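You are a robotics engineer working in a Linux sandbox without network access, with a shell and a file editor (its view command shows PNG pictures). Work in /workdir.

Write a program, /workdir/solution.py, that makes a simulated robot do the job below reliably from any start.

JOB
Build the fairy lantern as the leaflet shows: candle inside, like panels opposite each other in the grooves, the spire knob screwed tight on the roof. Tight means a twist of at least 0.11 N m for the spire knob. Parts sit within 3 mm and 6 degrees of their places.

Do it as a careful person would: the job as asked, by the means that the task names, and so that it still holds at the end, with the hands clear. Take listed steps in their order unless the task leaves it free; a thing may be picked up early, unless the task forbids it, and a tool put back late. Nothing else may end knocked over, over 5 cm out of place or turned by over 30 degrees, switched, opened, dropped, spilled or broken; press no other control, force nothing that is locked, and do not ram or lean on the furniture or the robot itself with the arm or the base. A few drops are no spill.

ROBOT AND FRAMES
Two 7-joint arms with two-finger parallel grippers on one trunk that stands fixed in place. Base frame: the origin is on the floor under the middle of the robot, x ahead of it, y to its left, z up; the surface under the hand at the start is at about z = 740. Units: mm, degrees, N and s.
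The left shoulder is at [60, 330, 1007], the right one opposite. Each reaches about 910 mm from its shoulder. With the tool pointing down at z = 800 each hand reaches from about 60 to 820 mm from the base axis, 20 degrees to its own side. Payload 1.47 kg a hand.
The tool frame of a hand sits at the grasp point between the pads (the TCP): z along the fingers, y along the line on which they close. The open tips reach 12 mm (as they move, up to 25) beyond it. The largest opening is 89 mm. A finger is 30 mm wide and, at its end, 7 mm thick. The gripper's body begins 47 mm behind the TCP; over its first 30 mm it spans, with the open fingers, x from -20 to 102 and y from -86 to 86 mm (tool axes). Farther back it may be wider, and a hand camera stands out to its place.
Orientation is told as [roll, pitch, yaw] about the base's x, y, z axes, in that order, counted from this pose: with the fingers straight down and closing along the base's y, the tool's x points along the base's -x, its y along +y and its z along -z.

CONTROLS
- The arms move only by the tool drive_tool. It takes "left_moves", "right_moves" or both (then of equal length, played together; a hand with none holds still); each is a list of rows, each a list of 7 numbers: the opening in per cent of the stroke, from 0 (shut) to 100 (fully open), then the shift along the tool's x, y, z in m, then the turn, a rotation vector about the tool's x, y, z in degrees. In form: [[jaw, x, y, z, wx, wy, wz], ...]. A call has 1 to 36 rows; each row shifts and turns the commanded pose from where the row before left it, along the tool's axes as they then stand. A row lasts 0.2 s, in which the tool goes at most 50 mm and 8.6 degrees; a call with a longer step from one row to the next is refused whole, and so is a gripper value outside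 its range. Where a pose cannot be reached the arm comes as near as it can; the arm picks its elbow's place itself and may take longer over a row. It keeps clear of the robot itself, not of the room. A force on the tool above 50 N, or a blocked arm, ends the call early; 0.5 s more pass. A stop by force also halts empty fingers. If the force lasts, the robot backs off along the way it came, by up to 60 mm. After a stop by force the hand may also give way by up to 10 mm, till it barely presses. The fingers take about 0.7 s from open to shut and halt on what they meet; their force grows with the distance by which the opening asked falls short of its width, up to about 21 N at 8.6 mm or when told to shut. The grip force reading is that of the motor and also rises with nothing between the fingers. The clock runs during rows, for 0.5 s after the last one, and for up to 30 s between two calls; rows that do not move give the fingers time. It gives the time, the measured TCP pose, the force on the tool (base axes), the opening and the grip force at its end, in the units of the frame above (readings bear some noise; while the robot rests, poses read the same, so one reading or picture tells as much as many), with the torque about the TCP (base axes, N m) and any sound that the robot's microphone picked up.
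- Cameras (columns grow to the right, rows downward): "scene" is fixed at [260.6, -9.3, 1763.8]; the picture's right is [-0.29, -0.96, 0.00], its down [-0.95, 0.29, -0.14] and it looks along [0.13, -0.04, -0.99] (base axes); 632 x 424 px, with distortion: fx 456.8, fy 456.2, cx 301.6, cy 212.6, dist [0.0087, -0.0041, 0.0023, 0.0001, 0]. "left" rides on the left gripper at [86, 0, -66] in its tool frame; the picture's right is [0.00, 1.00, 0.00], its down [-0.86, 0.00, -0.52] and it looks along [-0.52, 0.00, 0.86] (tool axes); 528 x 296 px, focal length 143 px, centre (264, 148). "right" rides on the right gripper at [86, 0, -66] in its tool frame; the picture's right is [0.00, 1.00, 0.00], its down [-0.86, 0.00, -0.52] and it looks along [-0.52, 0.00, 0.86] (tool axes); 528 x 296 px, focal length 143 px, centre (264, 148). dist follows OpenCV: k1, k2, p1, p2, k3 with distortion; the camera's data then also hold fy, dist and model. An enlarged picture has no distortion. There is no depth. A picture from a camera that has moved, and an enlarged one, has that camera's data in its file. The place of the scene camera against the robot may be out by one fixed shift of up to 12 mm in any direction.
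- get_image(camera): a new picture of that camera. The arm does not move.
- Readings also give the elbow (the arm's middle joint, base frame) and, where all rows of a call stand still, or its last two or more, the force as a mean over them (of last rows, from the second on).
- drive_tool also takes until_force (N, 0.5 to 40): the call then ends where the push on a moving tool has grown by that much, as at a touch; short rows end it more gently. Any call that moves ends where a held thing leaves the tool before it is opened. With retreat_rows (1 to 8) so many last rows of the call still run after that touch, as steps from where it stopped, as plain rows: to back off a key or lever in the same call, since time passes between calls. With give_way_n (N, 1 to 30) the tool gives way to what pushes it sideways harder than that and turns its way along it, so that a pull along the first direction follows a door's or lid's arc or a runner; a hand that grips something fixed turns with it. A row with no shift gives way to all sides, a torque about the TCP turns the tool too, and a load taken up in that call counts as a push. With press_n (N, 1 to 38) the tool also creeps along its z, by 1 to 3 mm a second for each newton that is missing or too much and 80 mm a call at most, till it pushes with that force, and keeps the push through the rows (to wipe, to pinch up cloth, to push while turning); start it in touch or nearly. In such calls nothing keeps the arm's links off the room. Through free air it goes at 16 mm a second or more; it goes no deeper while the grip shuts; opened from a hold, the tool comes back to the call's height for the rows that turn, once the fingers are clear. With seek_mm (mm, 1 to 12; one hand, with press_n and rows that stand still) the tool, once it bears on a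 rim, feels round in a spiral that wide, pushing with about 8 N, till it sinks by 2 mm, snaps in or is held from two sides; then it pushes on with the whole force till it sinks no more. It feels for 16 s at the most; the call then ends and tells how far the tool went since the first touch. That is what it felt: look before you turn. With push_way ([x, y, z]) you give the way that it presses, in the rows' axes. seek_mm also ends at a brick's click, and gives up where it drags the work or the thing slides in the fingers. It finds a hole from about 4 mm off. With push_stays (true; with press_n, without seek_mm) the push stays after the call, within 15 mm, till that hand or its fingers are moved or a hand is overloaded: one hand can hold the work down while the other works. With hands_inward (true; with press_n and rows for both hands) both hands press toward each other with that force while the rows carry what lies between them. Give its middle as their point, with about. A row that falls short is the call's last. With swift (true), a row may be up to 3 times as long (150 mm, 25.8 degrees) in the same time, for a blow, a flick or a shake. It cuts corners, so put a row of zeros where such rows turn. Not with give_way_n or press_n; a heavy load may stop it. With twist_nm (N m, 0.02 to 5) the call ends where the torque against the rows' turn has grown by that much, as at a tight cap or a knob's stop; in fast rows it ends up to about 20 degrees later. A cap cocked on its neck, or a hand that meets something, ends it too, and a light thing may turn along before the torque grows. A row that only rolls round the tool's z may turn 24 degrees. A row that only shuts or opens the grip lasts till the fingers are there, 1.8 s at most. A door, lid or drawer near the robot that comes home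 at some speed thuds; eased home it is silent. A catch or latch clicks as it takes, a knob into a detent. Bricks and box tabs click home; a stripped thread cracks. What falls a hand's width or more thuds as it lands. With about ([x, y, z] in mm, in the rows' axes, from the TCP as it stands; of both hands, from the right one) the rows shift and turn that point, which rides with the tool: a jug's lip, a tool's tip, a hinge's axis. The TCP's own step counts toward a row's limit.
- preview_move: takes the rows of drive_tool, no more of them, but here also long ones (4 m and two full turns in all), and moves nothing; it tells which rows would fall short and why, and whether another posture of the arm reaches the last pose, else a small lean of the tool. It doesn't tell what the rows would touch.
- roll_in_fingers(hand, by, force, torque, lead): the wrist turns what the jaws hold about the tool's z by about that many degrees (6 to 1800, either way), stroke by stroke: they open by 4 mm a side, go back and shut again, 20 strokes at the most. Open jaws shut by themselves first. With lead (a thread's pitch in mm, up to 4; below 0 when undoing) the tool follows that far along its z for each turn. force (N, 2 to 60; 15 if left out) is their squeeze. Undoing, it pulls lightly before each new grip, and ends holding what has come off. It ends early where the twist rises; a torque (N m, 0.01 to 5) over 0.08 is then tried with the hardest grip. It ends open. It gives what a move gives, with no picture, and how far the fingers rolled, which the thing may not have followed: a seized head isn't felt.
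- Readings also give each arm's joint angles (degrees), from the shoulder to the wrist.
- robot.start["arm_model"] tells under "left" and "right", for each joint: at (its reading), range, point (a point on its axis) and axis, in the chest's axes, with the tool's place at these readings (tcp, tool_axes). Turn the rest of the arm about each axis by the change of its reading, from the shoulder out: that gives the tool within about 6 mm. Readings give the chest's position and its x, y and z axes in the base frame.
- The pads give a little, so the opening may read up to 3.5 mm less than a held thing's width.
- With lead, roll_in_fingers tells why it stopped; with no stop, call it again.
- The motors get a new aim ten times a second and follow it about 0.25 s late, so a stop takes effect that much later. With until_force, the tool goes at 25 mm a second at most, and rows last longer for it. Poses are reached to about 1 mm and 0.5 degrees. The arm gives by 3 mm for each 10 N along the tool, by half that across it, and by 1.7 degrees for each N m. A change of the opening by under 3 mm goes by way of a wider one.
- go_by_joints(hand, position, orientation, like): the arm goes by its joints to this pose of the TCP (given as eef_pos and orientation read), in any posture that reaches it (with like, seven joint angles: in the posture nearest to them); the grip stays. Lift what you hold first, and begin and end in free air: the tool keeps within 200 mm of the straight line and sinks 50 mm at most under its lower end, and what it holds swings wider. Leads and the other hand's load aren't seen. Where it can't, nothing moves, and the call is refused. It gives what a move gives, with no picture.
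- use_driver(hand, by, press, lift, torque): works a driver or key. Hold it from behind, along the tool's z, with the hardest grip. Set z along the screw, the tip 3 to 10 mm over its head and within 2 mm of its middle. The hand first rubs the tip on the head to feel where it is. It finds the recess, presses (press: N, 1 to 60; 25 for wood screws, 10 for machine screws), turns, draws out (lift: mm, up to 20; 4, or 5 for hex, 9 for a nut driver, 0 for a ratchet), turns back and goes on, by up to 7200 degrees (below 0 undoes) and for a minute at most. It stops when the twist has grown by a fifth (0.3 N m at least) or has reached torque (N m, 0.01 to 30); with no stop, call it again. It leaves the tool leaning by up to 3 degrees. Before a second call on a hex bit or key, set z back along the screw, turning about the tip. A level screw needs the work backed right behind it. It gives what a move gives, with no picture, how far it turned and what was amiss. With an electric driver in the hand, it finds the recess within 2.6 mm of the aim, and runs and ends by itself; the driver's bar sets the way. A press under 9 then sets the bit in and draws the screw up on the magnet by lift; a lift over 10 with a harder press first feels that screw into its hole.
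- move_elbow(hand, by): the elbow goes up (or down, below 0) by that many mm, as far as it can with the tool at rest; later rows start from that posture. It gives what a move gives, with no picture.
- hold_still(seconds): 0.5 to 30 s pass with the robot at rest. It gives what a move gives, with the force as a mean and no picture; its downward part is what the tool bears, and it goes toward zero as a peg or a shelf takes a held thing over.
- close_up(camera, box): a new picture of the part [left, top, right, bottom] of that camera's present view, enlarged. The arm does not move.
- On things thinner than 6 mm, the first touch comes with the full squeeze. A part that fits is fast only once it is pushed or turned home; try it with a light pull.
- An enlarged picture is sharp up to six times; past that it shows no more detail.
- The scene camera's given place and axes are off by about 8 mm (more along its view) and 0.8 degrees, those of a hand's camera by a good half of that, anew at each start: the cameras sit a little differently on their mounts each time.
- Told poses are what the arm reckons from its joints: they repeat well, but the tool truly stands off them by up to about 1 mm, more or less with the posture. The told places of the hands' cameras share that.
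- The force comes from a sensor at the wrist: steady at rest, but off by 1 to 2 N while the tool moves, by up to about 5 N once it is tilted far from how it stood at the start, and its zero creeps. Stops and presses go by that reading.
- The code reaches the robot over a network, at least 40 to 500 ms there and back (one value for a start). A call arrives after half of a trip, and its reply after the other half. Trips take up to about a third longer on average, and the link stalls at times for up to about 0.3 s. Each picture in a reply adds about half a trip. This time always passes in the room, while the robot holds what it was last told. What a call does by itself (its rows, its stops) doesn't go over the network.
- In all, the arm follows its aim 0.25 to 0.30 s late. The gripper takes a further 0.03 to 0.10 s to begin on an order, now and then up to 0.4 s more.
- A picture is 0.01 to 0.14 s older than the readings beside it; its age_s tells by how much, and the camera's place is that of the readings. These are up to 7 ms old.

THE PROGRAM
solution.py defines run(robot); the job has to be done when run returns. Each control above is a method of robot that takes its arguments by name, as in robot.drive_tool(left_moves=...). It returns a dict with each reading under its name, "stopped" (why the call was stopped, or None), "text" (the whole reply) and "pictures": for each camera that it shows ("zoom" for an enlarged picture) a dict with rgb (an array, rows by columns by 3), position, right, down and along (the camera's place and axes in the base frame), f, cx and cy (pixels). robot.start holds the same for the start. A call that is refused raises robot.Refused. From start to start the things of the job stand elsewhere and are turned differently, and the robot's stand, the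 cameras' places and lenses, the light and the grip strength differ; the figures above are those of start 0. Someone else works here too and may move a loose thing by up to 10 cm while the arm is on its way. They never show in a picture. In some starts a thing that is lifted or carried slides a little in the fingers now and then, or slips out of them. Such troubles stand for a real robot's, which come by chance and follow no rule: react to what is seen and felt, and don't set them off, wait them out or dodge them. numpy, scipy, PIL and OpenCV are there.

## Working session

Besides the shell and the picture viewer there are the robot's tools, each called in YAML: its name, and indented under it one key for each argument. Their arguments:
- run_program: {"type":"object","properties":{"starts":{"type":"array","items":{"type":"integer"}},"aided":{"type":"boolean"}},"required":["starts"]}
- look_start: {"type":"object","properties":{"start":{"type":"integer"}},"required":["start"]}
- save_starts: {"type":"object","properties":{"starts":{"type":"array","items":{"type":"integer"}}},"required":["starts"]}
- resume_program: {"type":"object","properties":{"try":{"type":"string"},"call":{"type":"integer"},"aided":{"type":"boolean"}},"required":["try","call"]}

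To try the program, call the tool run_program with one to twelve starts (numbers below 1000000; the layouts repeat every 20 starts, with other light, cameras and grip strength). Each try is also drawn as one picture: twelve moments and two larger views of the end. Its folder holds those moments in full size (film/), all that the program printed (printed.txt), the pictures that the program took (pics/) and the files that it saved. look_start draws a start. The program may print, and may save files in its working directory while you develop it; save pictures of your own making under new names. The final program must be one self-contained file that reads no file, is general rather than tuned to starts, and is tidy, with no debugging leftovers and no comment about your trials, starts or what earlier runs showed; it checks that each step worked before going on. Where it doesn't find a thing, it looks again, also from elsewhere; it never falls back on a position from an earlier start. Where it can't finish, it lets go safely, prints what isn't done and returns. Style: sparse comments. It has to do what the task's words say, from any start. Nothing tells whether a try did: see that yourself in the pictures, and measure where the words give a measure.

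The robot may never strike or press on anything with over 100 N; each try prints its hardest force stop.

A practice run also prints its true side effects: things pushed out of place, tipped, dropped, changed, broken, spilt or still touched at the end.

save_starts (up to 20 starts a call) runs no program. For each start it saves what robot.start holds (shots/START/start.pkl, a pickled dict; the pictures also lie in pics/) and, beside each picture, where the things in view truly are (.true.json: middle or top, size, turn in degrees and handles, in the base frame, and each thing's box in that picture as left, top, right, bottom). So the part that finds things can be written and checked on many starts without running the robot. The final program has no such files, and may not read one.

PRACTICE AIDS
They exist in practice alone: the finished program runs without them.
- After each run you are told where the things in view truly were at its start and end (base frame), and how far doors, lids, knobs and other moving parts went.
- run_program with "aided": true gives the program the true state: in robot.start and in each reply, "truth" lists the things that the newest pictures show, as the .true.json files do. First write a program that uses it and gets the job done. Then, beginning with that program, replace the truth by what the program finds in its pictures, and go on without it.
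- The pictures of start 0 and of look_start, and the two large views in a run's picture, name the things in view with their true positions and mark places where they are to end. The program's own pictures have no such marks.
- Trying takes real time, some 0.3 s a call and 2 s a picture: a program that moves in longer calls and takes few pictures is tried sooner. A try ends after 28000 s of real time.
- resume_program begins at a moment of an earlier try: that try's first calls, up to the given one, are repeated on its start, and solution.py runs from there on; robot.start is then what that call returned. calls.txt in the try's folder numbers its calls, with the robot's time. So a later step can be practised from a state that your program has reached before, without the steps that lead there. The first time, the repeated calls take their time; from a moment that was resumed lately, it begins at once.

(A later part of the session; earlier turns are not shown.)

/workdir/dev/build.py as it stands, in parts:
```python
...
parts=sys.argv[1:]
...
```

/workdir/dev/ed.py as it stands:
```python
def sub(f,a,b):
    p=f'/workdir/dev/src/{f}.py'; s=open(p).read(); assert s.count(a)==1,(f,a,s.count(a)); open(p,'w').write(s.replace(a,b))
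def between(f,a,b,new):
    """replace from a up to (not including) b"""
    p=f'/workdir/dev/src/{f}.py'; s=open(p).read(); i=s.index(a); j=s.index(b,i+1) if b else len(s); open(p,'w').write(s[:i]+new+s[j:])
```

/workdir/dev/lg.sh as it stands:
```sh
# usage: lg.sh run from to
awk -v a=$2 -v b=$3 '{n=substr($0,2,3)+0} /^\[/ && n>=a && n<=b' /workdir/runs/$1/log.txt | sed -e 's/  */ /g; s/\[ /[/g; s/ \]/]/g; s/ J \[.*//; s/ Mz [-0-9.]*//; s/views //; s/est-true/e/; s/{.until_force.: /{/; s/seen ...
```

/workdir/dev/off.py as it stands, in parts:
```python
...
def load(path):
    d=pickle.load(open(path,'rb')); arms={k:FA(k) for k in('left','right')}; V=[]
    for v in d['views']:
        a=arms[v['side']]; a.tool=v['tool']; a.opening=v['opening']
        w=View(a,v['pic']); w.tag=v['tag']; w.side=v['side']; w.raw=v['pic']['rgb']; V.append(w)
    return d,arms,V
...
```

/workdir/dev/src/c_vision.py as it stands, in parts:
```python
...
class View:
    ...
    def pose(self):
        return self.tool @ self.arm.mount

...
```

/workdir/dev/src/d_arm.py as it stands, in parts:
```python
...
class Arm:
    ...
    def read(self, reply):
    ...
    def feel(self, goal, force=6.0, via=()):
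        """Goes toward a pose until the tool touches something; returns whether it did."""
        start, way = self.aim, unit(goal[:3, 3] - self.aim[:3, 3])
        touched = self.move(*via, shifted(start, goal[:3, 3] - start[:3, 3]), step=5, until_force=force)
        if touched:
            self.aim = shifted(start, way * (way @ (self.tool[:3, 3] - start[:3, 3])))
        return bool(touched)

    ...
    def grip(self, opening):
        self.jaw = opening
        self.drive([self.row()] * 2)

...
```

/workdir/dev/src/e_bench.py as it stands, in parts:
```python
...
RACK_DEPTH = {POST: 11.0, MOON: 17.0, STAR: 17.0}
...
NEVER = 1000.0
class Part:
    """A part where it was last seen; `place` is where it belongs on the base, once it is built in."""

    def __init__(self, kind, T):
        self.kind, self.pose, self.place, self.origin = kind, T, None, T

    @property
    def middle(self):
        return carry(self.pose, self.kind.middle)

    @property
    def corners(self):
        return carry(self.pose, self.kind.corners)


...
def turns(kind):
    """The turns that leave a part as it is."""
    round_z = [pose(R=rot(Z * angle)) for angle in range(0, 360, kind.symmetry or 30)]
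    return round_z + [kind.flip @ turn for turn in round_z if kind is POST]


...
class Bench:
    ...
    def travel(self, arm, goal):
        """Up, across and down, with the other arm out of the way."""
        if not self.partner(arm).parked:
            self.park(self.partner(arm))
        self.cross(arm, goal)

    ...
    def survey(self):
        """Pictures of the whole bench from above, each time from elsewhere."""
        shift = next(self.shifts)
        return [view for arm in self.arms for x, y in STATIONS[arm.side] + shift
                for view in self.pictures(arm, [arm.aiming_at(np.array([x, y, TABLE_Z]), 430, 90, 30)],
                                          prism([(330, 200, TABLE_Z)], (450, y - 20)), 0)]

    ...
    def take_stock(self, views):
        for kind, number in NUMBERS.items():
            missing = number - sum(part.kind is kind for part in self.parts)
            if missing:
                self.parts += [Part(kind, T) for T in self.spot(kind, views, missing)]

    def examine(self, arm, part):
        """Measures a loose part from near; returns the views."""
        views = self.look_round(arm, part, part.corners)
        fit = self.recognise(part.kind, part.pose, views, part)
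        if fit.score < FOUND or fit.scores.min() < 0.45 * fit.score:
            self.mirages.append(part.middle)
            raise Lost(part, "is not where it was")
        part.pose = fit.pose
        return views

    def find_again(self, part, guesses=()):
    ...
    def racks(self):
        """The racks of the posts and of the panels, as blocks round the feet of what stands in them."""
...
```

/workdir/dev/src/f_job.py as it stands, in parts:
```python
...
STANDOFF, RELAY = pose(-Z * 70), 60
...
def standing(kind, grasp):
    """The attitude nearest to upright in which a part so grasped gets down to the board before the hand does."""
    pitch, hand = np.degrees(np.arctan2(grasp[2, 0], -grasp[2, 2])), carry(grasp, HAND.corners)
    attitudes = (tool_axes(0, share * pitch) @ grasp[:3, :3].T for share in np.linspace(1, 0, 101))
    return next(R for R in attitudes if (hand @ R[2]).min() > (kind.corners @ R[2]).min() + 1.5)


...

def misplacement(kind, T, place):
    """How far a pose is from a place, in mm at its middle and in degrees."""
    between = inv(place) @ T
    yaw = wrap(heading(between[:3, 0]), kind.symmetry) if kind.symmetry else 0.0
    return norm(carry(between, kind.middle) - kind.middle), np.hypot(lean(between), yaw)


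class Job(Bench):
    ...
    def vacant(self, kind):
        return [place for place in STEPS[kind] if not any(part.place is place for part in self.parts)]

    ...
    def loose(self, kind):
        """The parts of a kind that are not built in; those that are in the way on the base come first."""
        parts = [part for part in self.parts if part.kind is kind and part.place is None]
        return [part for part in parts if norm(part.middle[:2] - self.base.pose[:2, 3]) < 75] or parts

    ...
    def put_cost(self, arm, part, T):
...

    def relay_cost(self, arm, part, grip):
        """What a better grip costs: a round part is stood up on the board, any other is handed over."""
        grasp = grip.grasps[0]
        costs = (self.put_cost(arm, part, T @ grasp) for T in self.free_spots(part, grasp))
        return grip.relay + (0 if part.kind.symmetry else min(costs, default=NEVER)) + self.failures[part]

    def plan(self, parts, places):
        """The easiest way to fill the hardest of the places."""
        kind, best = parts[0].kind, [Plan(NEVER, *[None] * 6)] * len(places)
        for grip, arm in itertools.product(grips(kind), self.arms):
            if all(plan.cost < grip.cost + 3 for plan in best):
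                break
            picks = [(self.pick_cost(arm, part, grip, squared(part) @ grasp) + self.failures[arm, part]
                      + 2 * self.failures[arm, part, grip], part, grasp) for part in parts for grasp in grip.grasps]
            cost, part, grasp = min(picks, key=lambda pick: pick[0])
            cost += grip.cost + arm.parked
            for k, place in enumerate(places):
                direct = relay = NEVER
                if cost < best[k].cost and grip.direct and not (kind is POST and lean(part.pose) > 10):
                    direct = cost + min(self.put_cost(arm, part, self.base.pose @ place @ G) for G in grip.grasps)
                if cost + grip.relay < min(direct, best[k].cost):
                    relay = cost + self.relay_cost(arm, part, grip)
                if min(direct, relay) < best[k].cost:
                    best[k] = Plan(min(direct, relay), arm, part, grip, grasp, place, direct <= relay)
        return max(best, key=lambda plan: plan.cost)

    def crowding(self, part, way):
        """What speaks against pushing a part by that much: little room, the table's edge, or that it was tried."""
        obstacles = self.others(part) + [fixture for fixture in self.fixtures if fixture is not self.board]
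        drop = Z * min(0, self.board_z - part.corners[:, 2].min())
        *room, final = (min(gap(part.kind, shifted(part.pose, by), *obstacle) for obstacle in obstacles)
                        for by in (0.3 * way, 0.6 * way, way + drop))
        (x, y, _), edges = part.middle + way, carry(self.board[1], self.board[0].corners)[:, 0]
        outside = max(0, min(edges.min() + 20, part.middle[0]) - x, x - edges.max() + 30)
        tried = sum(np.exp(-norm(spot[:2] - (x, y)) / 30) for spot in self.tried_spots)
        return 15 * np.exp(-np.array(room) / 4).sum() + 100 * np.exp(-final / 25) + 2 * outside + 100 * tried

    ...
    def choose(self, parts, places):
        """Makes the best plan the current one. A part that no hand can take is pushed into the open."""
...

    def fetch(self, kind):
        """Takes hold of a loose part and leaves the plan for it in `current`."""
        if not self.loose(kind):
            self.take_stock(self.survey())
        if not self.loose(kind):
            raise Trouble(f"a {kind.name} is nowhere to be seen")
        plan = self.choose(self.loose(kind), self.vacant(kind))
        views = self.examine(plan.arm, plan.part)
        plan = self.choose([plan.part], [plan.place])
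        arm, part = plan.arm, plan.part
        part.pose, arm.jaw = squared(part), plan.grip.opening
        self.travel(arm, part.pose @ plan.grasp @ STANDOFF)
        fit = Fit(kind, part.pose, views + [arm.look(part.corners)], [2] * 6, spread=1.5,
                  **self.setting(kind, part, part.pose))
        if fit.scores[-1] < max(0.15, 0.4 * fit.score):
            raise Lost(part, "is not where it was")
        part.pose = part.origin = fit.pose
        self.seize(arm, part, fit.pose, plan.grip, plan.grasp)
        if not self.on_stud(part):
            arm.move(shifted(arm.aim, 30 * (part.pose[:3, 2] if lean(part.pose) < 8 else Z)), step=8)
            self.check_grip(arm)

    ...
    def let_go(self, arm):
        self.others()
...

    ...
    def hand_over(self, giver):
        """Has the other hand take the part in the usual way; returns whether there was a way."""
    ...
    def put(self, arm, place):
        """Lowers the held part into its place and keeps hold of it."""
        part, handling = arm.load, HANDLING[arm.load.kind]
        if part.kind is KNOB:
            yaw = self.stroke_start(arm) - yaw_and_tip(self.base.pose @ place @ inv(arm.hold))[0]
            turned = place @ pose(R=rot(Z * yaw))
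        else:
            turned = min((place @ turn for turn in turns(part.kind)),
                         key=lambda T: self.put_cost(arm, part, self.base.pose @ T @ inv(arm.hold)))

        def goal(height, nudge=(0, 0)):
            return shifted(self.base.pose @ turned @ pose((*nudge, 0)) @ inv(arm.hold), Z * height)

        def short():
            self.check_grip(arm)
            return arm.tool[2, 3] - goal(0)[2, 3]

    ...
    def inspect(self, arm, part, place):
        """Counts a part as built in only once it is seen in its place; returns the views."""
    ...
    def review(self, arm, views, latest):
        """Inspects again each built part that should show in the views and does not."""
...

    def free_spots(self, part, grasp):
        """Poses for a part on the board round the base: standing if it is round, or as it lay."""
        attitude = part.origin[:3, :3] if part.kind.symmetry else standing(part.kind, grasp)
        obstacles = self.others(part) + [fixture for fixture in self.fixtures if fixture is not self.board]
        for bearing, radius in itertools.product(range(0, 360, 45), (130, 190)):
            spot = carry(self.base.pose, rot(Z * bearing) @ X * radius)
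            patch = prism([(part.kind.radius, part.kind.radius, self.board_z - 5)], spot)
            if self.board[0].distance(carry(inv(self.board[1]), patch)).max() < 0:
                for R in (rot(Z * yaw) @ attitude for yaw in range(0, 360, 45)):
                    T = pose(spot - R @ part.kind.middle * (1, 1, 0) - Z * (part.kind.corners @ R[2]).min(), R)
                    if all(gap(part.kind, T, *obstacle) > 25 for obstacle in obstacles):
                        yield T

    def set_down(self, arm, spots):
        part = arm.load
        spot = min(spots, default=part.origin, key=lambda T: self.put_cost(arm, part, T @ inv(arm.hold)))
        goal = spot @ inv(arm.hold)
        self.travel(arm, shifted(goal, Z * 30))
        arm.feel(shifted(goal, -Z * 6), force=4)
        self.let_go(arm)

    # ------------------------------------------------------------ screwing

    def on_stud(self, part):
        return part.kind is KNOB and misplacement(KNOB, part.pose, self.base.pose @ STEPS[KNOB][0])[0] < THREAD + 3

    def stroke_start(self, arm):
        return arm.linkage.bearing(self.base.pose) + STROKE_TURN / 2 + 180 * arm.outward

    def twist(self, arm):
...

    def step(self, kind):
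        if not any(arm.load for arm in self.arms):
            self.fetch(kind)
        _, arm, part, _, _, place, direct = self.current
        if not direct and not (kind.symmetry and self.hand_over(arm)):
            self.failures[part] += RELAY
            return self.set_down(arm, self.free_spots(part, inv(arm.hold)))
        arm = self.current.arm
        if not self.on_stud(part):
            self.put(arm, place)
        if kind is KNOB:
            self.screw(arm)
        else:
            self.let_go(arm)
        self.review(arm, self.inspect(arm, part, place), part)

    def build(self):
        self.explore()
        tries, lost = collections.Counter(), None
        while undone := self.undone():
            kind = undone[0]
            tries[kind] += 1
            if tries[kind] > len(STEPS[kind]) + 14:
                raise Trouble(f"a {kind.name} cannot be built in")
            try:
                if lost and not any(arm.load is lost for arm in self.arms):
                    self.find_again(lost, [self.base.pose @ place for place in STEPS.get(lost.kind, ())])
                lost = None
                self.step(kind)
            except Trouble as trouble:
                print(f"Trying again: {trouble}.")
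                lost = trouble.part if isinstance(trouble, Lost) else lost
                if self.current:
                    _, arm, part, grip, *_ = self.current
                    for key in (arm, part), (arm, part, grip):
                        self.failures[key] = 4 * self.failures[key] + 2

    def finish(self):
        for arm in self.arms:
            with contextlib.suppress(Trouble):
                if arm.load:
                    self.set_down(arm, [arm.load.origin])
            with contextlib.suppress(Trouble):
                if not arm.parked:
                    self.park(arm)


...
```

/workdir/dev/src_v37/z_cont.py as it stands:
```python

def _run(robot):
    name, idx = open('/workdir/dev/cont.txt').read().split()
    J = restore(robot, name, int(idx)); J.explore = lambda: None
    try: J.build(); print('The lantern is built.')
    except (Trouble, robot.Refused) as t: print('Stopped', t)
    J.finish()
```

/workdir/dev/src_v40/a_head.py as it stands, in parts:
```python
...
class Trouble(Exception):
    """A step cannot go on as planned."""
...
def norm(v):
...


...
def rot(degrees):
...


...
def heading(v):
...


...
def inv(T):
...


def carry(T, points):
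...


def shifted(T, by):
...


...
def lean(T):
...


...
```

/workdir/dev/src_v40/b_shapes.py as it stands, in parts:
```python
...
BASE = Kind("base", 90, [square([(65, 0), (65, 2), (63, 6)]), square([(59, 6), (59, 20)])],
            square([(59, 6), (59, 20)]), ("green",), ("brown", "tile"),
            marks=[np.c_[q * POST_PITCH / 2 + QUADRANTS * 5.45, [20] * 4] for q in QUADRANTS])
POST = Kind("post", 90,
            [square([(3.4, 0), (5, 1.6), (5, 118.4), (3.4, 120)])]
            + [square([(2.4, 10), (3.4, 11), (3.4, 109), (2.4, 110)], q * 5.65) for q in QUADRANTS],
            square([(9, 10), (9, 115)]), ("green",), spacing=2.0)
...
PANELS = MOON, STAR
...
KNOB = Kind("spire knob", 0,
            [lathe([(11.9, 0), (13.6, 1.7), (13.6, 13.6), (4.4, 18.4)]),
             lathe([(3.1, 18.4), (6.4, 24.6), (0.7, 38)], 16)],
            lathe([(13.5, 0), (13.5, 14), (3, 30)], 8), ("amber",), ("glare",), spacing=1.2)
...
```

View /tmp/m1.png

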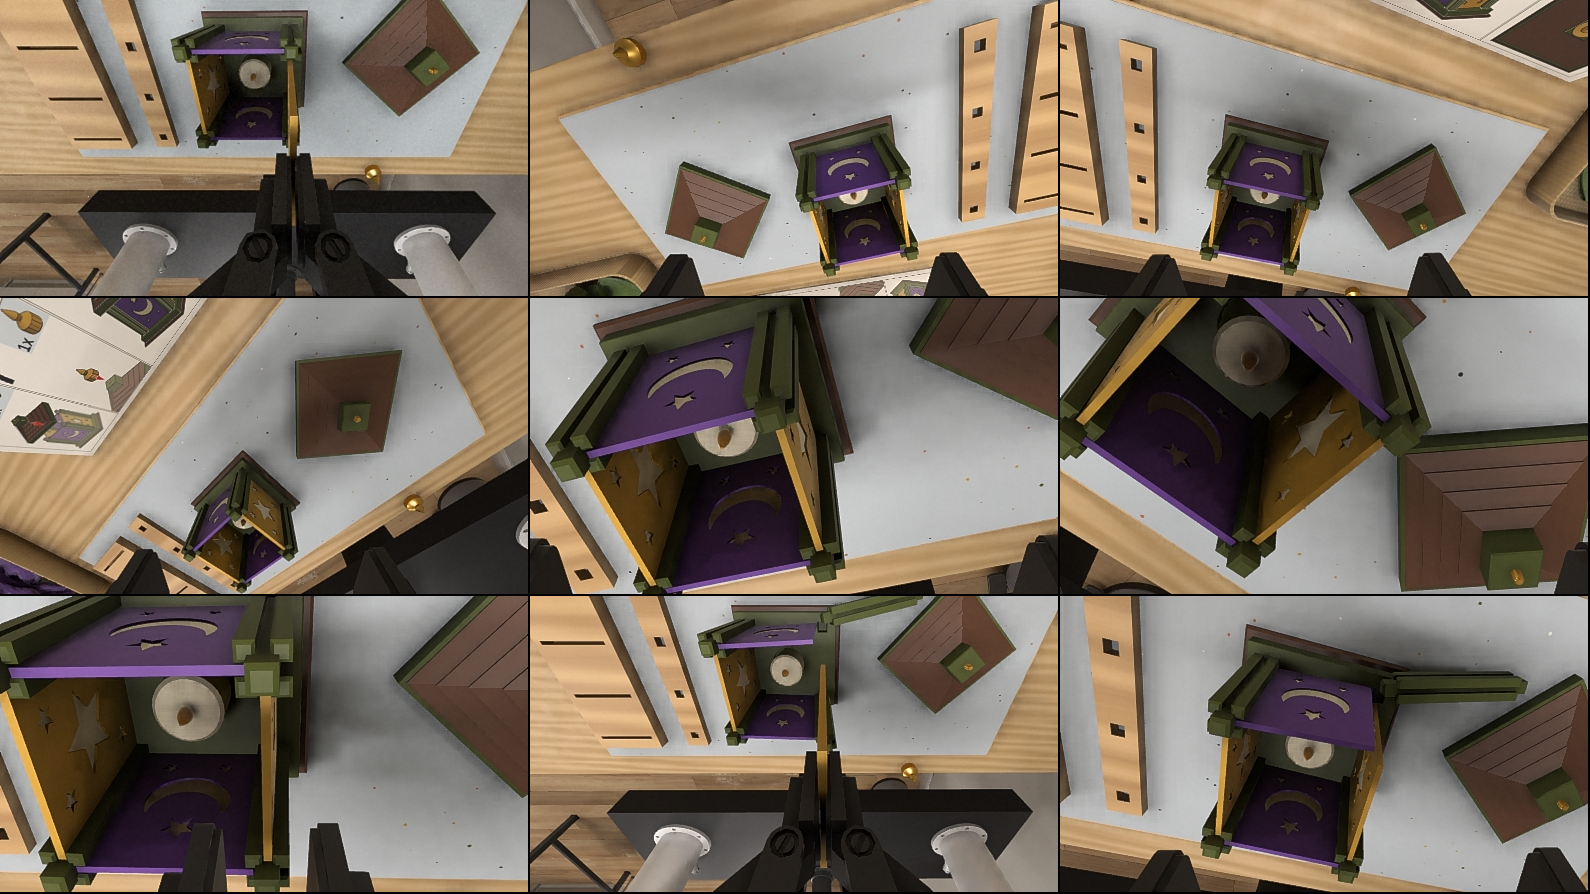

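```bash
cd /workdir && cat dev/src/z_resume.py dev/src/z_cont.py dev/cont.txt; cat dev/src/z_drop.py; grep -n "origin" dev/src/*.py | grep -v "origins"; sed -n '255,312p' runs/042_start1013/calls.txt | cut -c1-110
```

```text
# ================================================================ RESUME HELPERS
BYNAME = {k.name: k for k in (BASE, POST, MOON, STAR, CANDLE, KNOB, ROOF)}
def restore(robot, run_name, idx):
    """A Job as it stood at view idx of an earlier run."""
    first = pickle.load(open(f"/workdir/shots/{int(run_name.split('start')[1]) % 20}/start.pkl", 'rb'))
    robot.start = dict(first, **{k: v for k, v in robot.start.items() if k != 'pictures'})
    D = pickle.load(open(f'/workdir/runs/{run_name}/views.pkl', 'rb')); J = Job(robot); d = D[idx]
    J.parts = [Part(BYNAME[n], T) for n, T, placed, held in d['parts']]; J.base = J.parts[0]; J.board_z = 751.0
    for arm in J.arms:
        last = [v for v in D[:idx + 1] if v['side'] == arm.side][-1]; arm.mount, arm.balance = last['mount'], last['balance']
        arm.parked = arm.off(J.parking(arm)) < 20
    for p, (n, T, placed, held) in zip(J.parts, d['parts']):
        if placed: p.place = min(STEPS[p.kind], key=lambda q: norm((J.base.pose @ q)[:3, 3] - T[:3, 3]))
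        if held:
            arm = J.arms[d['side'] == 'right']; arm.load, arm.hold, arm.width, arm.jaw = p, d['hold'], arm.opening, 0
    V = []
    for v in D[:6]:
        arm = J.arms[v['side'] == 'right']; keep = arm.tool, arm.opening; arm.tool, arm.opening = v['tool'], v['opening']
        w = View.__new__(View); _vi(w, arm, dict(v['pic'], rgb=cv2.imdecode(v['pic']['png'], 1))); V.append(w); arm.tool, arm.opening = keep
    J.board = find_board(V, J.base.pose); J.fixtures.append(J.board)
    import glob; D = pickle.load(open(min(glob.glob('/workdir/runs/*_' + run_name.split('_')[1] + '/views.pkl')), 'rb'))
    keep = J.parts; J.parts = [Part(BYNAME[n], T) for n, T, _, _ in D[min(i for i, v in enumerate(D) if len(v['parts']) > 3)]['parts']]
    J.fixtures += J.racks(); J.parts = keep
    return J

def _run(robot):
    name, idx, *lost = open('/workdir/dev/cont.txt').read().split()
    J = restore(robot, name, int(idx)); J.explore = lambda: None
    for n in lost: J.find_again(min((p for p in J.parts if p.kind.name.startswith(n) and p.place is None), key=lambda p: p.middle[2]))
    try: J.build(); print('The lantern is built.')
    except (Trouble, robot.Refused) as t: print('Stopped', t)
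    J.finish()
038_start708 104 spire


# ================================================================ FORCED DROPS (development only)
import random
DROP = dict(armed=False, rng=None, plan=None, count=collections.Counter())
WHICH = lambda rng: {('post', rng.randint(1, 4)), (rng.choice(['moon panel', 'star panel']), rng.randint(1, 2)), (rng.choice(['candle', 'roof', 'spire knob']), 1)}
_put = Job.put
def _put2(s, arm, place):
    if DROP['rng'] is None:
        DROP['rng'] = random.Random(int(abs(arm.mount).sum() * 1e6)); DROP['plan'] = eval(open('/workdir/dev/drop.txt').read())(DROP['rng']); log('NOTE plan', DROP['plan'])
    n = arm.load.kind.name; DROP['count'][n] += 1
    DROP['armed'] = (n, DROP['count'][n]) in DROP['plan']
    return _put(s, arm, place)
Job.put = _put2
_dr2 = Arm.drive
def _drive2(s, rows, **o):
    if s.load and DROP['armed'] and len(rows) > 5 and not o:
        DROP['armed'] = False; k = DROP['rng'].randrange(0, len(rows) - 3)
        _dr2(s, rows[:k] + [[min(100, (s.width + 14) / STROKE * 100)] + r[1:] for r in rows[k:k + 3]] + [s.row()] * 3)
        s.aim = s.tool; log('NOTE forced drop', s.load.kind.name, f'row {k} of {len(rows)}', (s.tool @ s.hold)[:3, 3]); return 'dropped'
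    return _dr2(s, rows, **o)
Arm.drive = _drive2
dev/src/a_head.py:3:Poses are 4x4 matrices in the base frame (mm). A part's own frame has its origin at the
dev/src/e_bench.py:19:        self.kind, self.pose, self.place, self.origin = kind, T, None, T
dev/src/f_job.py:246:        part.pose = part.origin = fit.pose
dev/src/f_job.py:409:        attitude = part.origin[:3, :3] if part.kind.symmetry else standing(part.kind, grasp)
dev/src/f_job.py:422:        spot = min(spots, default=part.origin, key=lambda T: self.put_cost(arm, part, T @ inv(arm.hold)))
dev/src/f_job.py:522:                    self.set_down(arm, [arm.load.origin])
255 480.1 s drive_tool
256 481.3 s drive_tool
257 482.8 s drive_tool
258 487.6 s drive_tool
259 487.7 s close_up
260 489.0 s drive_tool
261 493.7 s drive_tool
262 495.2 s drive_tool
263 498.4 s go_by_joints
264 500.4 s drive_tool
265 503.4 s go_by_joints
266 504.6 s drive_tool
267 504.6 s close_up
268 508.2 s go_by_joints
269 509.4 s drive_tool
270 509.4 s close_up
271 512.5 s drive_tool
272 512.6 s close_up
273 528.6 s drive_tool
274 528.7 s close_up
275 531.8 s drive_tool
276 531.8 s close_up
277 535.8 s drive_tool
278 535.8 s close_up
279 536.7 s drive_tool
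280 539.9 s drive_tool
281 541.1 s drive_tool
282 542.5 s drive_tool
283 545.4 s drive_tool
284 545.5 s close_up
285 546.8 s drive_tool
286 553.4 s drive_tool
287 554.8 s drive_tool
288 556.4 s drive_tool
289 559.0 s drive_tool
290 559.0 s close_up
291 562.1 s drive_tool
292 562.2 s close_up
293 566.5 s go_by_joints
294 567.7 s drive_tool
295 567.8 s close_up
296 570.2 s go_by_joints
297 571.4 s drive_tool
298 571.5 s close_up
299 574.9 s go_by_joints
300 576.1 s drive_tool
301 576.2 s close_up
302 579.2 s drive_tool
303 579.3 s close_up
304 583.4 s go_by_joints
305 584.6 s drive_tool
306 584.7 s close_up
307 607.3 s drive_tool
308 607.4 s close_up
309 608.4 s drive_tool
310 611.0 s go_by_joints
311 612.4 s drive_tool
312 612.5 s close_up
```

```bash
cd /workdir && python3 - <<'EOF'
exec(open('/workdir/dev/ed.py').read())
between('e_bench', '''    """A part where it was last seen;''', "    @property\n    def middle", '''    """A part where it was last seen, with its place on the base once it is built in and where it was picked up."""

    def __init__(self, kind, T):
        self.kind, self.pose, self.place, self.origins = kind, T, None, []

''')
sub('f_job', "        part.pose = part.origin = fit.pose\n", "        part.pose = fit.pose\n        part.origins.append(fit.pose)\n")
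between('f_job', "    def relay_cost(", "    def plan(", '''    def relay_cost(self, arm, part, grip):
        """What a better grip costs: a round part is stood up on the board, any other is handed over."""
        grasp, cost = grip.grasps[0], grip.relay + self.failures[part]
        if part.kind.symmetry:
            return cost
        spots = self.free_spots(part, standing(part.kind, grasp))
        return cost + min((self.put_cost(arm, part, T @ grasp) for T in spots), default=NEVER)

''')
between('f_job', "    def free_spots(", "        obstacles = ", '''    def free_spots(self, part, attitude):
        """Poses for a part on the board round the base."""
''')
between('f_job', "    def set_down(", "    # ------------------------------------------------------------ screwing", '''    def set_down(self, arm, spots):
        part = arm.load
        spot = min(spots, default=part.origins[-1], key=lambda T: self.put_cost(arm, part, T @ inv(arm.hold)))
        goal = spot @ inv(arm.hold)
        self.travel(arm, shifted(goal, Z * 40))
        arm.feel(shifted(goal, -Z * 6), force=4)
        self.let_go(arm)

''')
sub('f_job', '''            turned = min((place @ turn for turn in turns(part.kind)),
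''', '''            turned = min((place @ turn for turn in turns(part.kind) if lean(turn @ inv(arm.hold)) > 60),
''')
between('f_job', "    def step(self, kind):", "        if not self.on_stud(part):\n            self.put", '''    def blocking(self):
        """The kind of a panel that has to come out before a missing post can go in."""
        for part, place in itertools.product(self.parts, self.vacant(POST)):
            if part.kind in PANELS and norm((part.middle - (self.base.pose @ place)[:3, 3])[:2]) < 50:
                part.place = None
                return part.kind
        return None

    def dropped_in(self, part):
        """Whether a part that was lost sits well in a place; it then stays there."""
        arm = min(self.arms, key=lambda arm: arm.parked)
        for place in () if part.kind in (BASE, KNOB) else self.vacant(part.kind):
            if misplacement(part.kind, part.pose, self.base.pose @ place)[0] < 5:
                with contextlib.suppress(Askew, Lost):
                    self.review(arm, self.inspect(arm, part, place), part)
        return part.place is not None

    def step(self, kind):
        if not any(arm.load for arm in self.arms):
            self.fetch(self.blocking() or kind)
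        _, arm, part, _, _, place, direct = self.current
        if not direct and not (part.kind.symmetry and self.hand_over(arm)):
            self.failures[part] += RELAY
            attitude = part.origins[-1][:3, :3] if part.kind.symmetry else standing(part.kind, inv(arm.hold))
            return self.set_down(arm, self.free_spots(part, attitude))
        arm = self.current.arm
        if part.kind is not kind:
            return self.set_down(arm, [rack_slot(part) @ turn for turn in turns(part.kind)])
''')
sub('f_job', '''                lost = None
                self.step(kind)
''', '''                found, lost = lost, None
                if not (found and self.dropped_in(found)):
                    self.step(kind)
''')
sub('f_job', '''                if arm.load:
                    self.set_down(arm, [arm.load.origin])
''', '''                if part := arm.load:
                    self.set_down(arm, [part.origins[-1], *self.free_spots(part, standing(part.kind, inv(arm.hold)))])
''')
sub('f_job', '''def misplacement(kind, T, place):''', '''def rack_slot(part):
    """The upright pose in the middle of the slot in which a part leant at first."""
    first, middle = part.origins[0], Z * RACK_DEPTH[part.kind] / 2
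    return pose(carry(first, middle) - middle, rot(Z * heading(first[:3, 0])))


def misplacement(kind, T, place):''')
s=open('/workdir/dev/src/z_resume.py').read()
s=s.replace("""    J.fixtures += J.racks(); J.parts = keep
""","""    J.fixtures += J.racks(); J.parts = keep
    for k, p in enumerate(J.parts):
        held = [i for i, v in enumerate(D) if len(v['parts']) > k and v['parts'][k][3]]
        if held: p.origins = [D[held[0] - 1]['parts'][k][1]]
""")
open('/workdir/dev/src/z_resume.py','w').write(s)
EOF
awk 'length>120{print FILENAME": "FNR": "length}' dev/src/[a-f]_*.py; echo "042_start1013 86 post" > dev/cont.txt; sh dev/mk.sh z_debug z_resume z_cont
```

```text
1773 lines
```

resume_program:
  try: "042_start1013"
  call: 306

```text
start 1013: the program ran to its end; ended at 714 s after 93 calls; force stops 0; side effects: none; picture: runs/043_start1013/film.png
truly, at the start (base frame, mm): electric candle middle [303.0, 31.0, 766.0], turned 122.0 degrees; grooved post middle [380.0, 195.0, 813.0], turned -90.0 degrees; grooved post middle [450.0, 195.0, 813.0], turned -90.0 degrees; grooved post middle [520.0, 195.0, 813.0], turned -90.0 degrees; grooved post middle [590.0, 195.0, 813.0], turned -90.0 degrees; moon panel middle [377.0, 297.0, 803.0], turned -90.0 degrees; star panel middle [447.0, 297.0, 803.0], turned -90.0 degrees; moon panel middle [587.0, 297.0, 803.0], turned -90.0 degrees; star panel middle [517.0, 297.0, 803.0], turned -90.0 degrees; lantern roof middle [504.0, -165.0, 785.0], turned 140.0 degrees; spire knob middle [290.0, -165.0, 759.0], turned -99.0 degrees; lantern base middle [495.0, 35.0, 761.0], turned -90.0 degrees; lantern project board middle [485.0, 35.0, 754.0], turned -90.0 degrees; lantern leaflet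 middle [801.0, -73.0, 873.0], turned -92.0 degrees
truly, at the end (base frame, mm): electric candle middle [495.0, 36.0, 791.0], turned 33.0 degrees; grooved post middle [560.0, -62.0, 771.0], turned -79.0 degrees; grooved post middle [452.0, -6.0, 821.0], turned 93.0 degrees; grooved post middle [452.0, 80.0, 821.0], turned -92.0 degrees; grooved post middle [538.0, 80.0, 821.0], turned -90.0 degrees; moon panel middle [385.0, 297.0, 803.0], turned 90.0 degrees; star panel middle [402.0, 177.0, 764.0], turned 0.0 degrees; moon panel middle [452.0, 37.0, 820.0], turned -91.0 degrees; star panel middle [495.0, 79.0, 820.0], turned 1.0 degrees; lantern roof middle [504.0, -165.0, 785.0], turned 140.0 degrees; spire knob middle [290.0, -165.0, 759.0], turned -99.0 degrees; green t-shirt middle [666.0, -474.0, 775.0], its own corners (two of the hem, then the upper outer ends) [[622.0, -474.0, 745.0], [665.0, -490.0, 745.0], [714.0, -554.0, 745.0], [655.0, -368.0, 747.0]], the middle of its top edge [716.0, -449.0, 745.0], 20% lying open; shirt basket middle [670.0, -470.0, 765.0], turned -90.0 degrees; purple t-shirt middle [675.0, 544.0, 775.0], its own corners (two of the hem, then the upper outer ends) [[718.0, 544.0, 745.0], [675.0, 560.0, 745.0], [626.0, 624.0, 745.0], [685.0, 438.0, 747.0]], the middle of its top edge [624.0, 520.0, 745.0], 20% lying open; shirt basket middle [670.0, 540.0, 765.0], turned -90.0 degrees
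Trying again: the right arm does not reach its goal.
Trying again: the right arm does not reach its goal.
Trying again: the right arm does not reach its goal.
Trying again: the right arm does not reach its goal.
Trying again: the right arm does not reach its goal.
Trying again: the right arm does not reach its goal.
Trying again: the right arm does not reach its goal.
Trying again: the right arm does not reach its goal.
Trying again: the right arm does not reach its goal.
Trying again: the right arm does not reach its goal.
Trying again: the right arm does not reach its goal.
Trying again: the right arm does not reach its goal.
Trying again: the right arm does not reach its goal.
Trying again: the right arm does not reach its goal.
Trying again: the right arm does not reach its goal.
Trying again: the right arm does not reach its goal.
Trying again: the right arm does not reach its goal.
Stopped a post cannot be built in
t 714 calls 93 cpu 21
```

```bash
cd /workdir && sh dev/lg.sh 043_start1013 0 100 190 | head -50; sh dev/lg.sh 043_start1013 85 100 190
```

```text
[8 598] find_again [560.2 -62.5 771] lean 77.0 yaw 99.7 cpu 15.7
[8 598] plan moon cost 18.3 right at [537.5 37 820.6] pitch 0 w 3 -> [42.5 0 20] 
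[14 622] fit moon [3, 4] sc 0.84 [86 88] moved [2 0.7 -0 -0.1 0.2 3] [539.6 37.7 820.6] lean 0.1 yaw 2.8 
[14 622] plan moon cost 18.9 right at [539.6 37.7 820.6] pitch 0 w 3 -> [42.5 0 20] 
[17 627] fit moon [3, 4, 5] sc 0.86 [86 88 88] moved [-0 0 -0.1 -0 -0 0] [539.6 37.7 820.6] lean 0.1 yaw 2.8 
[20 632] seize right tcp [539.4 37.4 864.5] yaw -87 tip [-0.2 0.1] w 3.3 F [0 -0.1 0.4]
[23 642] drive 10 {4} STOPPED right tcp [379.5 296.3 847.6] yaw -90 tip [-0.1 -0.1] w 3.3 F [-0.1 -0.4 0.7]
[25 644] plan star cost 16.5 right at [494.9 -5.4 820.6] pitch 0 w 3 -> [0 -42.5 20] 
[26 646] MISSED [379.2 296.5 980.5] yaw -90 right tcp [378.8 295.2 927.7] yaw -90 tip [0 -0.1] w 88.8 F [0.3 0 0.2]
[31 653] fit star [6, 7] sc 0.83 [85 87] moved [0.3 -0.6 -0.3 -0 0.1 0.4] [495.5 -5.1 820.4] lean 0.1 yaw 90.2 
[31 653] plan star cost 16.5 right at [495.5 -5.1 820.4] pitch 0 w 3 -> [0 -42.5 20] 
[33 656] fit star [6, 7, 8] sc 0.83 [85 87 82] moved [-0 0 -0 -0 -0 -0] [495.5 -5.1 820.3] lean 0.1 yaw 90.2 
[36 662] seize right tcp [495.8 -4.9 865.1] yaw -180 tip [-0 0.1] w 3.3 F [-0.4 -0.1 0]
[38 667] MISSED [449.3 296.1 888.6] yaw 90 right tcp [457.8 235.3 968.2] yaw 108 tip [0.2 0.1] w 3.3 F [-0.1 0.4 -0.9]
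[39 668] MISSED [457.8 235.3 1050.6] yaw 108 right tcp [456.9 234 973.8] yaw 108 tip [0.3 -0] w 3.3 F [-0.3 0.3 -0.1]
[40 668] REFUSED go_by_joints it found no way there; nothing moved
[40 668] TROUBLE in cross : the right arm does not reach its goal
[41 669] MISSED [449.3 296.1 888.6] yaw 90 right tcp [456.1 235 973.7] yaw 108 tip [0.3 -0] w 3.3 F [-0.4 0 0.1]
[42 670] MISSED [456.1 235 1050.5] yaw 108 right tcp [456 233.5 976.6] yaw 108 tip [0.3 -0] w 3.3 F [0 0.4 -0.2]
[43 670] REFUSED go_by_joints it found no way there; nothing moved
[43 670] TROUBLE in cross : the right arm does not reach its goal
[44 671] MISSED [449.3 296.1 888.6] yaw 90 right tcp [454.6 235.6 975.8] yaw 107 tip [0.3 -0.1] w 3.3 F [-0.2 0.3 -0.1]
[45 672] MISSED [454.6 235.6 1050.5] yaw 107 right tcp [453.4 233.5 986.3] yaw 107 tip [0.5 -0.4] w 3.3 F [0.3 0 0.1]
[46 672] REFUSED go_by_joints it found no way there; nothing moved
[46 672] TROUBLE in cross : the right arm does not reach its goal
[47 673] MISSED [449.3 296.1 888.6] yaw 90 right tcp [452.3 238 980.3] yaw 106 tip [0.7 -0.5] w 3.3 F [-0.3 -0.1 0.1]
[48 674] MISSED [452.3 238 1050.6] yaw 106 right tcp [451.5 237 982.6] yaw 106 tip [0.5 -0.5] w 3.3 F [-0.6 0.2 0]
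[49 674] REFUSED go_by_joints it found no way there; nothing moved
[49 674] TROUBLE in cross : the right arm does not reach its goal
[50 675] MISSED [449.3 296.1 888.6] yaw 90 right tcp [450.6 237.8 980.8] yaw 105 tip [0.6 -0.5] w 3.3 F [-0.3 -0.2 -0.2]
[51 676] MISSED [450.6 237.8 1050.6] yaw 105 right tcp [449.4 237.4 984.8] yaw 105 tip [0.6 -0.5] w 3.3 F [-0.2 -0.5 0.1]
[52 676] REFUSED go_by_joints it found no way there; nothing moved
[52 676] TROUBLE in cross : the right arm does not reach its goal
[53 677] MISSED [449.3 296.1 888.6] yaw 90 right tcp [449.3 239.3 981.5] yaw 104 tip [0.6 -0.5] w 3.3 F [-0.4 -0.2 0.1]
[54 678] MISSED [449.3 239.3 1050.6] yaw 104 right tcp [448.2 238.4 984] yaw 104 tip [0.6 -0.5] w 3.3 F [0.2 0.1 -0.3]
[55 678] REFUSED go_by_joints it found no way there; nothing moved
[55 678] TROUBLE in cross : the right arm does not reach its goal
[56 679] MISSED [449.3 296.1 888.6] yaw 90 right tcp [448.3 241.6 980.4] yaw 103 tip [0.8 -0.6] w 3.3 F [-0.3 -0.1 -0.1]
[57 680] MISSED [448.3 241.6 1050.6] yaw 103 right tcp [447.4 240.8 984.9] yaw 103 tip [0.9 -0.6] w 3.3 F [-0.3 0.2 0]
[58 680] REFUSED go_by_joints it found no way there; nothing moved
[58 680] TROUBLE in cross : the right arm does not reach its goal
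[59 681] MISSED [449.3 296.1 888.6] yaw 90 right tcp [447 242.1 981.9] yaw 103 tip [0.9 -0.6] w 3.3 F [0.2 0.1 -0.4]
[60 682] MISSED [447 242.1 1050.7] yaw 103 right tcp [446.8 241.8 984.4] yaw 103 tip [0.9 -0.6] w 3.3 F [-0.3 -0.2 0.1]
[61 682] REFUSED go_by_joints it found no way there; nothing moved
[61 682] TROUBLE in cross : the right arm does not reach its goal
[62 683] MISSED [449.3 296.1 888.6] yaw 90 right tcp [446.7 244.4 980.8] yaw 102 tip [1 -0.8] w 3.3 F [-0.2 0.3 0]
[63 684] MISSED [446.7 244.4 1050.7] yaw 102 right tcp [445.2 243.1 984] yaw 102 tip [1 -0.7] w 3.3 F [-0.5 0.3 -0.3]
[64 684] REFUSED go_by_joints it found no way there; nothing moved
[64 684] TROUBLE in cross : the right arm does not reach its goal
[65 685] MISSED [449.3 296.1 888.6] yaw 90 right tcp [445.2 244.6 981.1] yaw 101 tip [1 -0.7] w 3.3 F [-0.6 0 0.1]
[85 698] REFUSED go_by_joints it found no way there; nothing moved
[85 698] TROUBLE in cross : the right arm does not reach its goal
[86 699] MISSED [449.3 296.1 888.6] yaw 90 right tcp [439 250.7 981.2] yaw 98 tip [1.3 -0.8] w 3.3 F [-0.5 0.4 0.2]
[87 700] MISSED [439 250.7 1051] yaw 98 right tcp [438.4 249.9 983.3] yaw 98 tip [1.3 -0.8] w 3.3 F [-0.5 0.2 0.1]
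[88 700] REFUSED go_by_joints it found no way there; nothing moved
[88 700] TROUBLE in cross : the right arm does not reach its goal
[90 707] drive 10 {4} STOPPED right tcp [403.3 129.4 845.2] yaw 180 tip [0.1 0.4] w 3.3 F [-0.1 0.3 0.4]
```

```bash
cd /workdir && python3 - <<'EOF'
exec(open('/workdir/dev/ed.py').read())
between('f_job', "    def fetch(self, kind):", "        views = self.examine(plan.arm, plan.part)", '''    def fetch(self, parts, places):
        """Takes hold of one of the parts and leaves the plan for it in `current`."""
        plan, kind = self.choose(parts, places), parts[0].kind
''')
between('f_job', "    def set_down(", "    # ------------------------------------------------------------ screwing", '''    def set_down(self, arm):
        """Puts the load back in its rack if it can; else on the board, as it lay or standing."""
        part, kind, grasp = arm.load, arm.load.kind, inv(arm.hold)
        choices = [[rack_slot(part) @ turn for turn in turns(kind)] if kind in RACK_DEPTH else [],
                   self.free_spots(part, part.origins[-1][:3, :3]) if kind.symmetry else [],
                   self.free_spots(part, standing(kind, grasp)), part.origins[-1:]]
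        for spots in choices:
            cost, goal = min(((self.put_cost(arm, part, T @ grasp), T @ grasp) for T in spots),
                             key=lambda option: option[0], default=(NEVER, None))
            if cost < NEVER:
                with contextlib.suppress(OutOfReach):
                    self.travel(arm, shifted(goal, Z * 40))
                    arm.feel(shifted(goal, -Z * 6), force=4)
                    return self.let_go(arm)
        raise Trouble(f"there is no room to set a {kind.name} down")

''')
between('f_job', "    def blocking(self):", "    def dropped_in(", '''    def next_move(self, kind):
        """Parts to take and places for them. A panel in the way of a missing post goes back to its rack first."""
        for part, place in itertools.product(self.parts, self.vacant(POST)):
            if part.kind in PANELS and norm((part.middle - (self.base.pose @ place)[:3, 3])[:2]) < 50:
                part.place = None
                return [part], [inv(self.base.pose) @ rack_slot(part)]
        if not self.loose(kind):
            self.take_stock(self.survey())
        if not self.loose(kind):
            raise Trouble(f"a {kind.name} is nowhere to be seen")
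        return self.loose(kind), self.vacant(kind)

''')
between('f_job', "    def step(self, kind):", "        if not self.on_stud(part):\n            self.put", '''    def step(self, kind):
        holder = next((arm for arm in self.arms if arm.load), None)
        if not holder:
            self.fetch(*self.next_move(kind))
        elif self.failures[holder, holder.load] > 2:
            return self.set_down(holder)
        _, arm, part, _, _, place, direct = self.current
        if not direct and not (part.kind.symmetry and self.hand_over(arm)):
            self.failures[part] += RELAY
            return self.set_down(arm)
        arm = self.current.arm
        if part.kind is not kind:
            return self.set_down(arm)
''')
sub('f_job', '''                if part := arm.load:
                    self.set_down(arm, [part.origins[-1], *self.free_spots(part, standing(part.kind, inv(arm.hold)))])
''', '''                if arm.load and self.on_stud(arm.load):
                    self.let_go(arm)
                elif arm.load:
                    self.set_down(arm)
''')
EOF
awk 'length>120{print FILENAME": "FNR": "length}' dev/src/[a-f]_*.py; sh dev/mk.sh z_debug z_resume z_cont; sed -n '/def fetch/,/def seize/p' dev/src/f_job.py
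```

```text
1785 lines
    def fetch(self, parts, places):
        """Takes hold of one of the parts and leaves the plan for it in `current`."""
        plan, kind = self.choose(parts, places), parts[0].kind
        views = self.examine(plan.arm, plan.part)
        plan = self.choose([plan.part], [plan.place])
        arm, part = plan.arm, plan.part
        part.pose, arm.jaw = squared(part), plan.grip.opening
        self.travel(arm, part.pose @ plan.grasp @ STANDOFF)
        fit = Fit(kind, part.pose, views + [arm.look(part.corners)], [2] * 6, spread=1.5,
                  **self.setting(kind, part, part.pose))
        if fit.scores[-1] < max(0.15, 0.4 * fit.score):
            raise Lost(part, "is not where it was")
        part.pose = fit.pose
        part.origins.append(fit.pose)
        self.seize(arm, part, fit.pose, plan.grip, plan.grasp)
        if not self.on_stud(part):
            arm.move(shifted(arm.aim, 30 * (part.pose[:3, 2] if lean(part.pose) < 8 else Z)), step=8)
            self.check_grip(arm)

    def seize(self, arm, part, T, grip, grasp):
```

resume_program:
  try: "042_start1013"
  call: 306

```text
start 1013: the program ran to its end; ended at 1693 s after 441 calls; force stops 0; side effects: none; picture: runs/044_start1013/film.png
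truly, at the start (base frame, mm): electric candle middle [303.0, 31.0, 766.0], turned 122.0 degrees; grooved post middle [380.0, 195.0, 813.0], turned -90.0 degrees; grooved post middle [450.0, 195.0, 813.0], turned -90.0 degrees; grooved post middle [520.0, 195.0, 813.0], turned -90.0 degrees; grooved post middle [590.0, 195.0, 813.0], turned -90.0 degrees; moon panel middle [377.0, 297.0, 803.0], turned -90.0 degrees; star panel middle [447.0, 297.0, 803.0], turned -90.0 degrees; moon panel middle [587.0, 297.0, 803.0], turned -90.0 degrees; star panel middle [517.0, 297.0, 803.0], turned -90.0 degrees; lantern roof middle [504.0, -165.0, 785.0], turned 140.0 degrees; spire knob middle [290.0, -165.0, 759.0], turned -99.0 degrees; lantern base middle [495.0, 35.0, 761.0], turned -90.0 degrees; lantern project board middle [485.0, 35.0, 754.0], turned -90.0 degrees; lantern leaflet middle [801.0, -73.0, 873.0], turned -92.0 degrees
truly, at the end (base frame, mm): grooved post middle [538.0, -7.0, 821.0], turned -1.0 degrees; grooved post middle [452.0, -6.0, 821.0], turned 89.0 degrees; grooved post middle [453.0, 80.0, 821.0], turned -91.0 degrees; grooved post middle [539.0, 79.0, 821.0], turned -91.0 degrees; moon panel middle [538.0, 36.0, 820.0], turned 89.0 degrees; star panel middle [495.0, -7.0, 820.0], turned 0.0 degrees; moon panel middle [452.0, 38.0, 820.0], turned -90.0 degrees; star panel middle [496.0, 80.0, 820.0], turned -1.0 degrees; lantern roof middle [495.0, 37.0, 905.0], turned 178.0 degrees; spire knob middle [495.0, 37.0, 950.0], turned 15.0 degrees; green t-shirt middle [666.0, -474.0, 775.0], its own corners (two of the hem, then the upper outer ends) [[622.0, -474.0, 745.0], [665.0, -490.0, 745.0], [714.0, -554.0, 745.0], [655.0, -368.0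, 747.0]], the middle of its top edge [716.0, -449.0, 745.0], 20% lying open; shirt basket middle [670.0, -470.0, 765.0], turned -90.0 degrees; purple t-shirt middle [675.0, 544.0, 775.0], its own corners (two of the hem, then the upper outer ends) [[718.0, 544.0, 745.0], [675.0, 560.0, 745.0], [626.0, 624.0, 745.0], [685.0, 438.0, 747.0]], the middle of its top edge [624.0, 520.0, 745.0], 20% lying open; shirt basket middle [670.0, 540.0, 765.0], turned -90.0 degrees
Trying again: a post was not gripped well.
Trying again: a post was not gripped well.
Trying again: a post is not where it was.
Trying again: a moon panel slipped out of the fingers.
Trying again: a star panel slipped out of the fingers.
Trying again: a star panel lay where no hand could take it.
Trying again: a star panel lay where no hand could take it.
Trying again: a star panel lay where no hand could take it.
Trying again: a star panel slipped out of the fingers.
The lantern is built.
t 1693 calls 441 cpu 229
```

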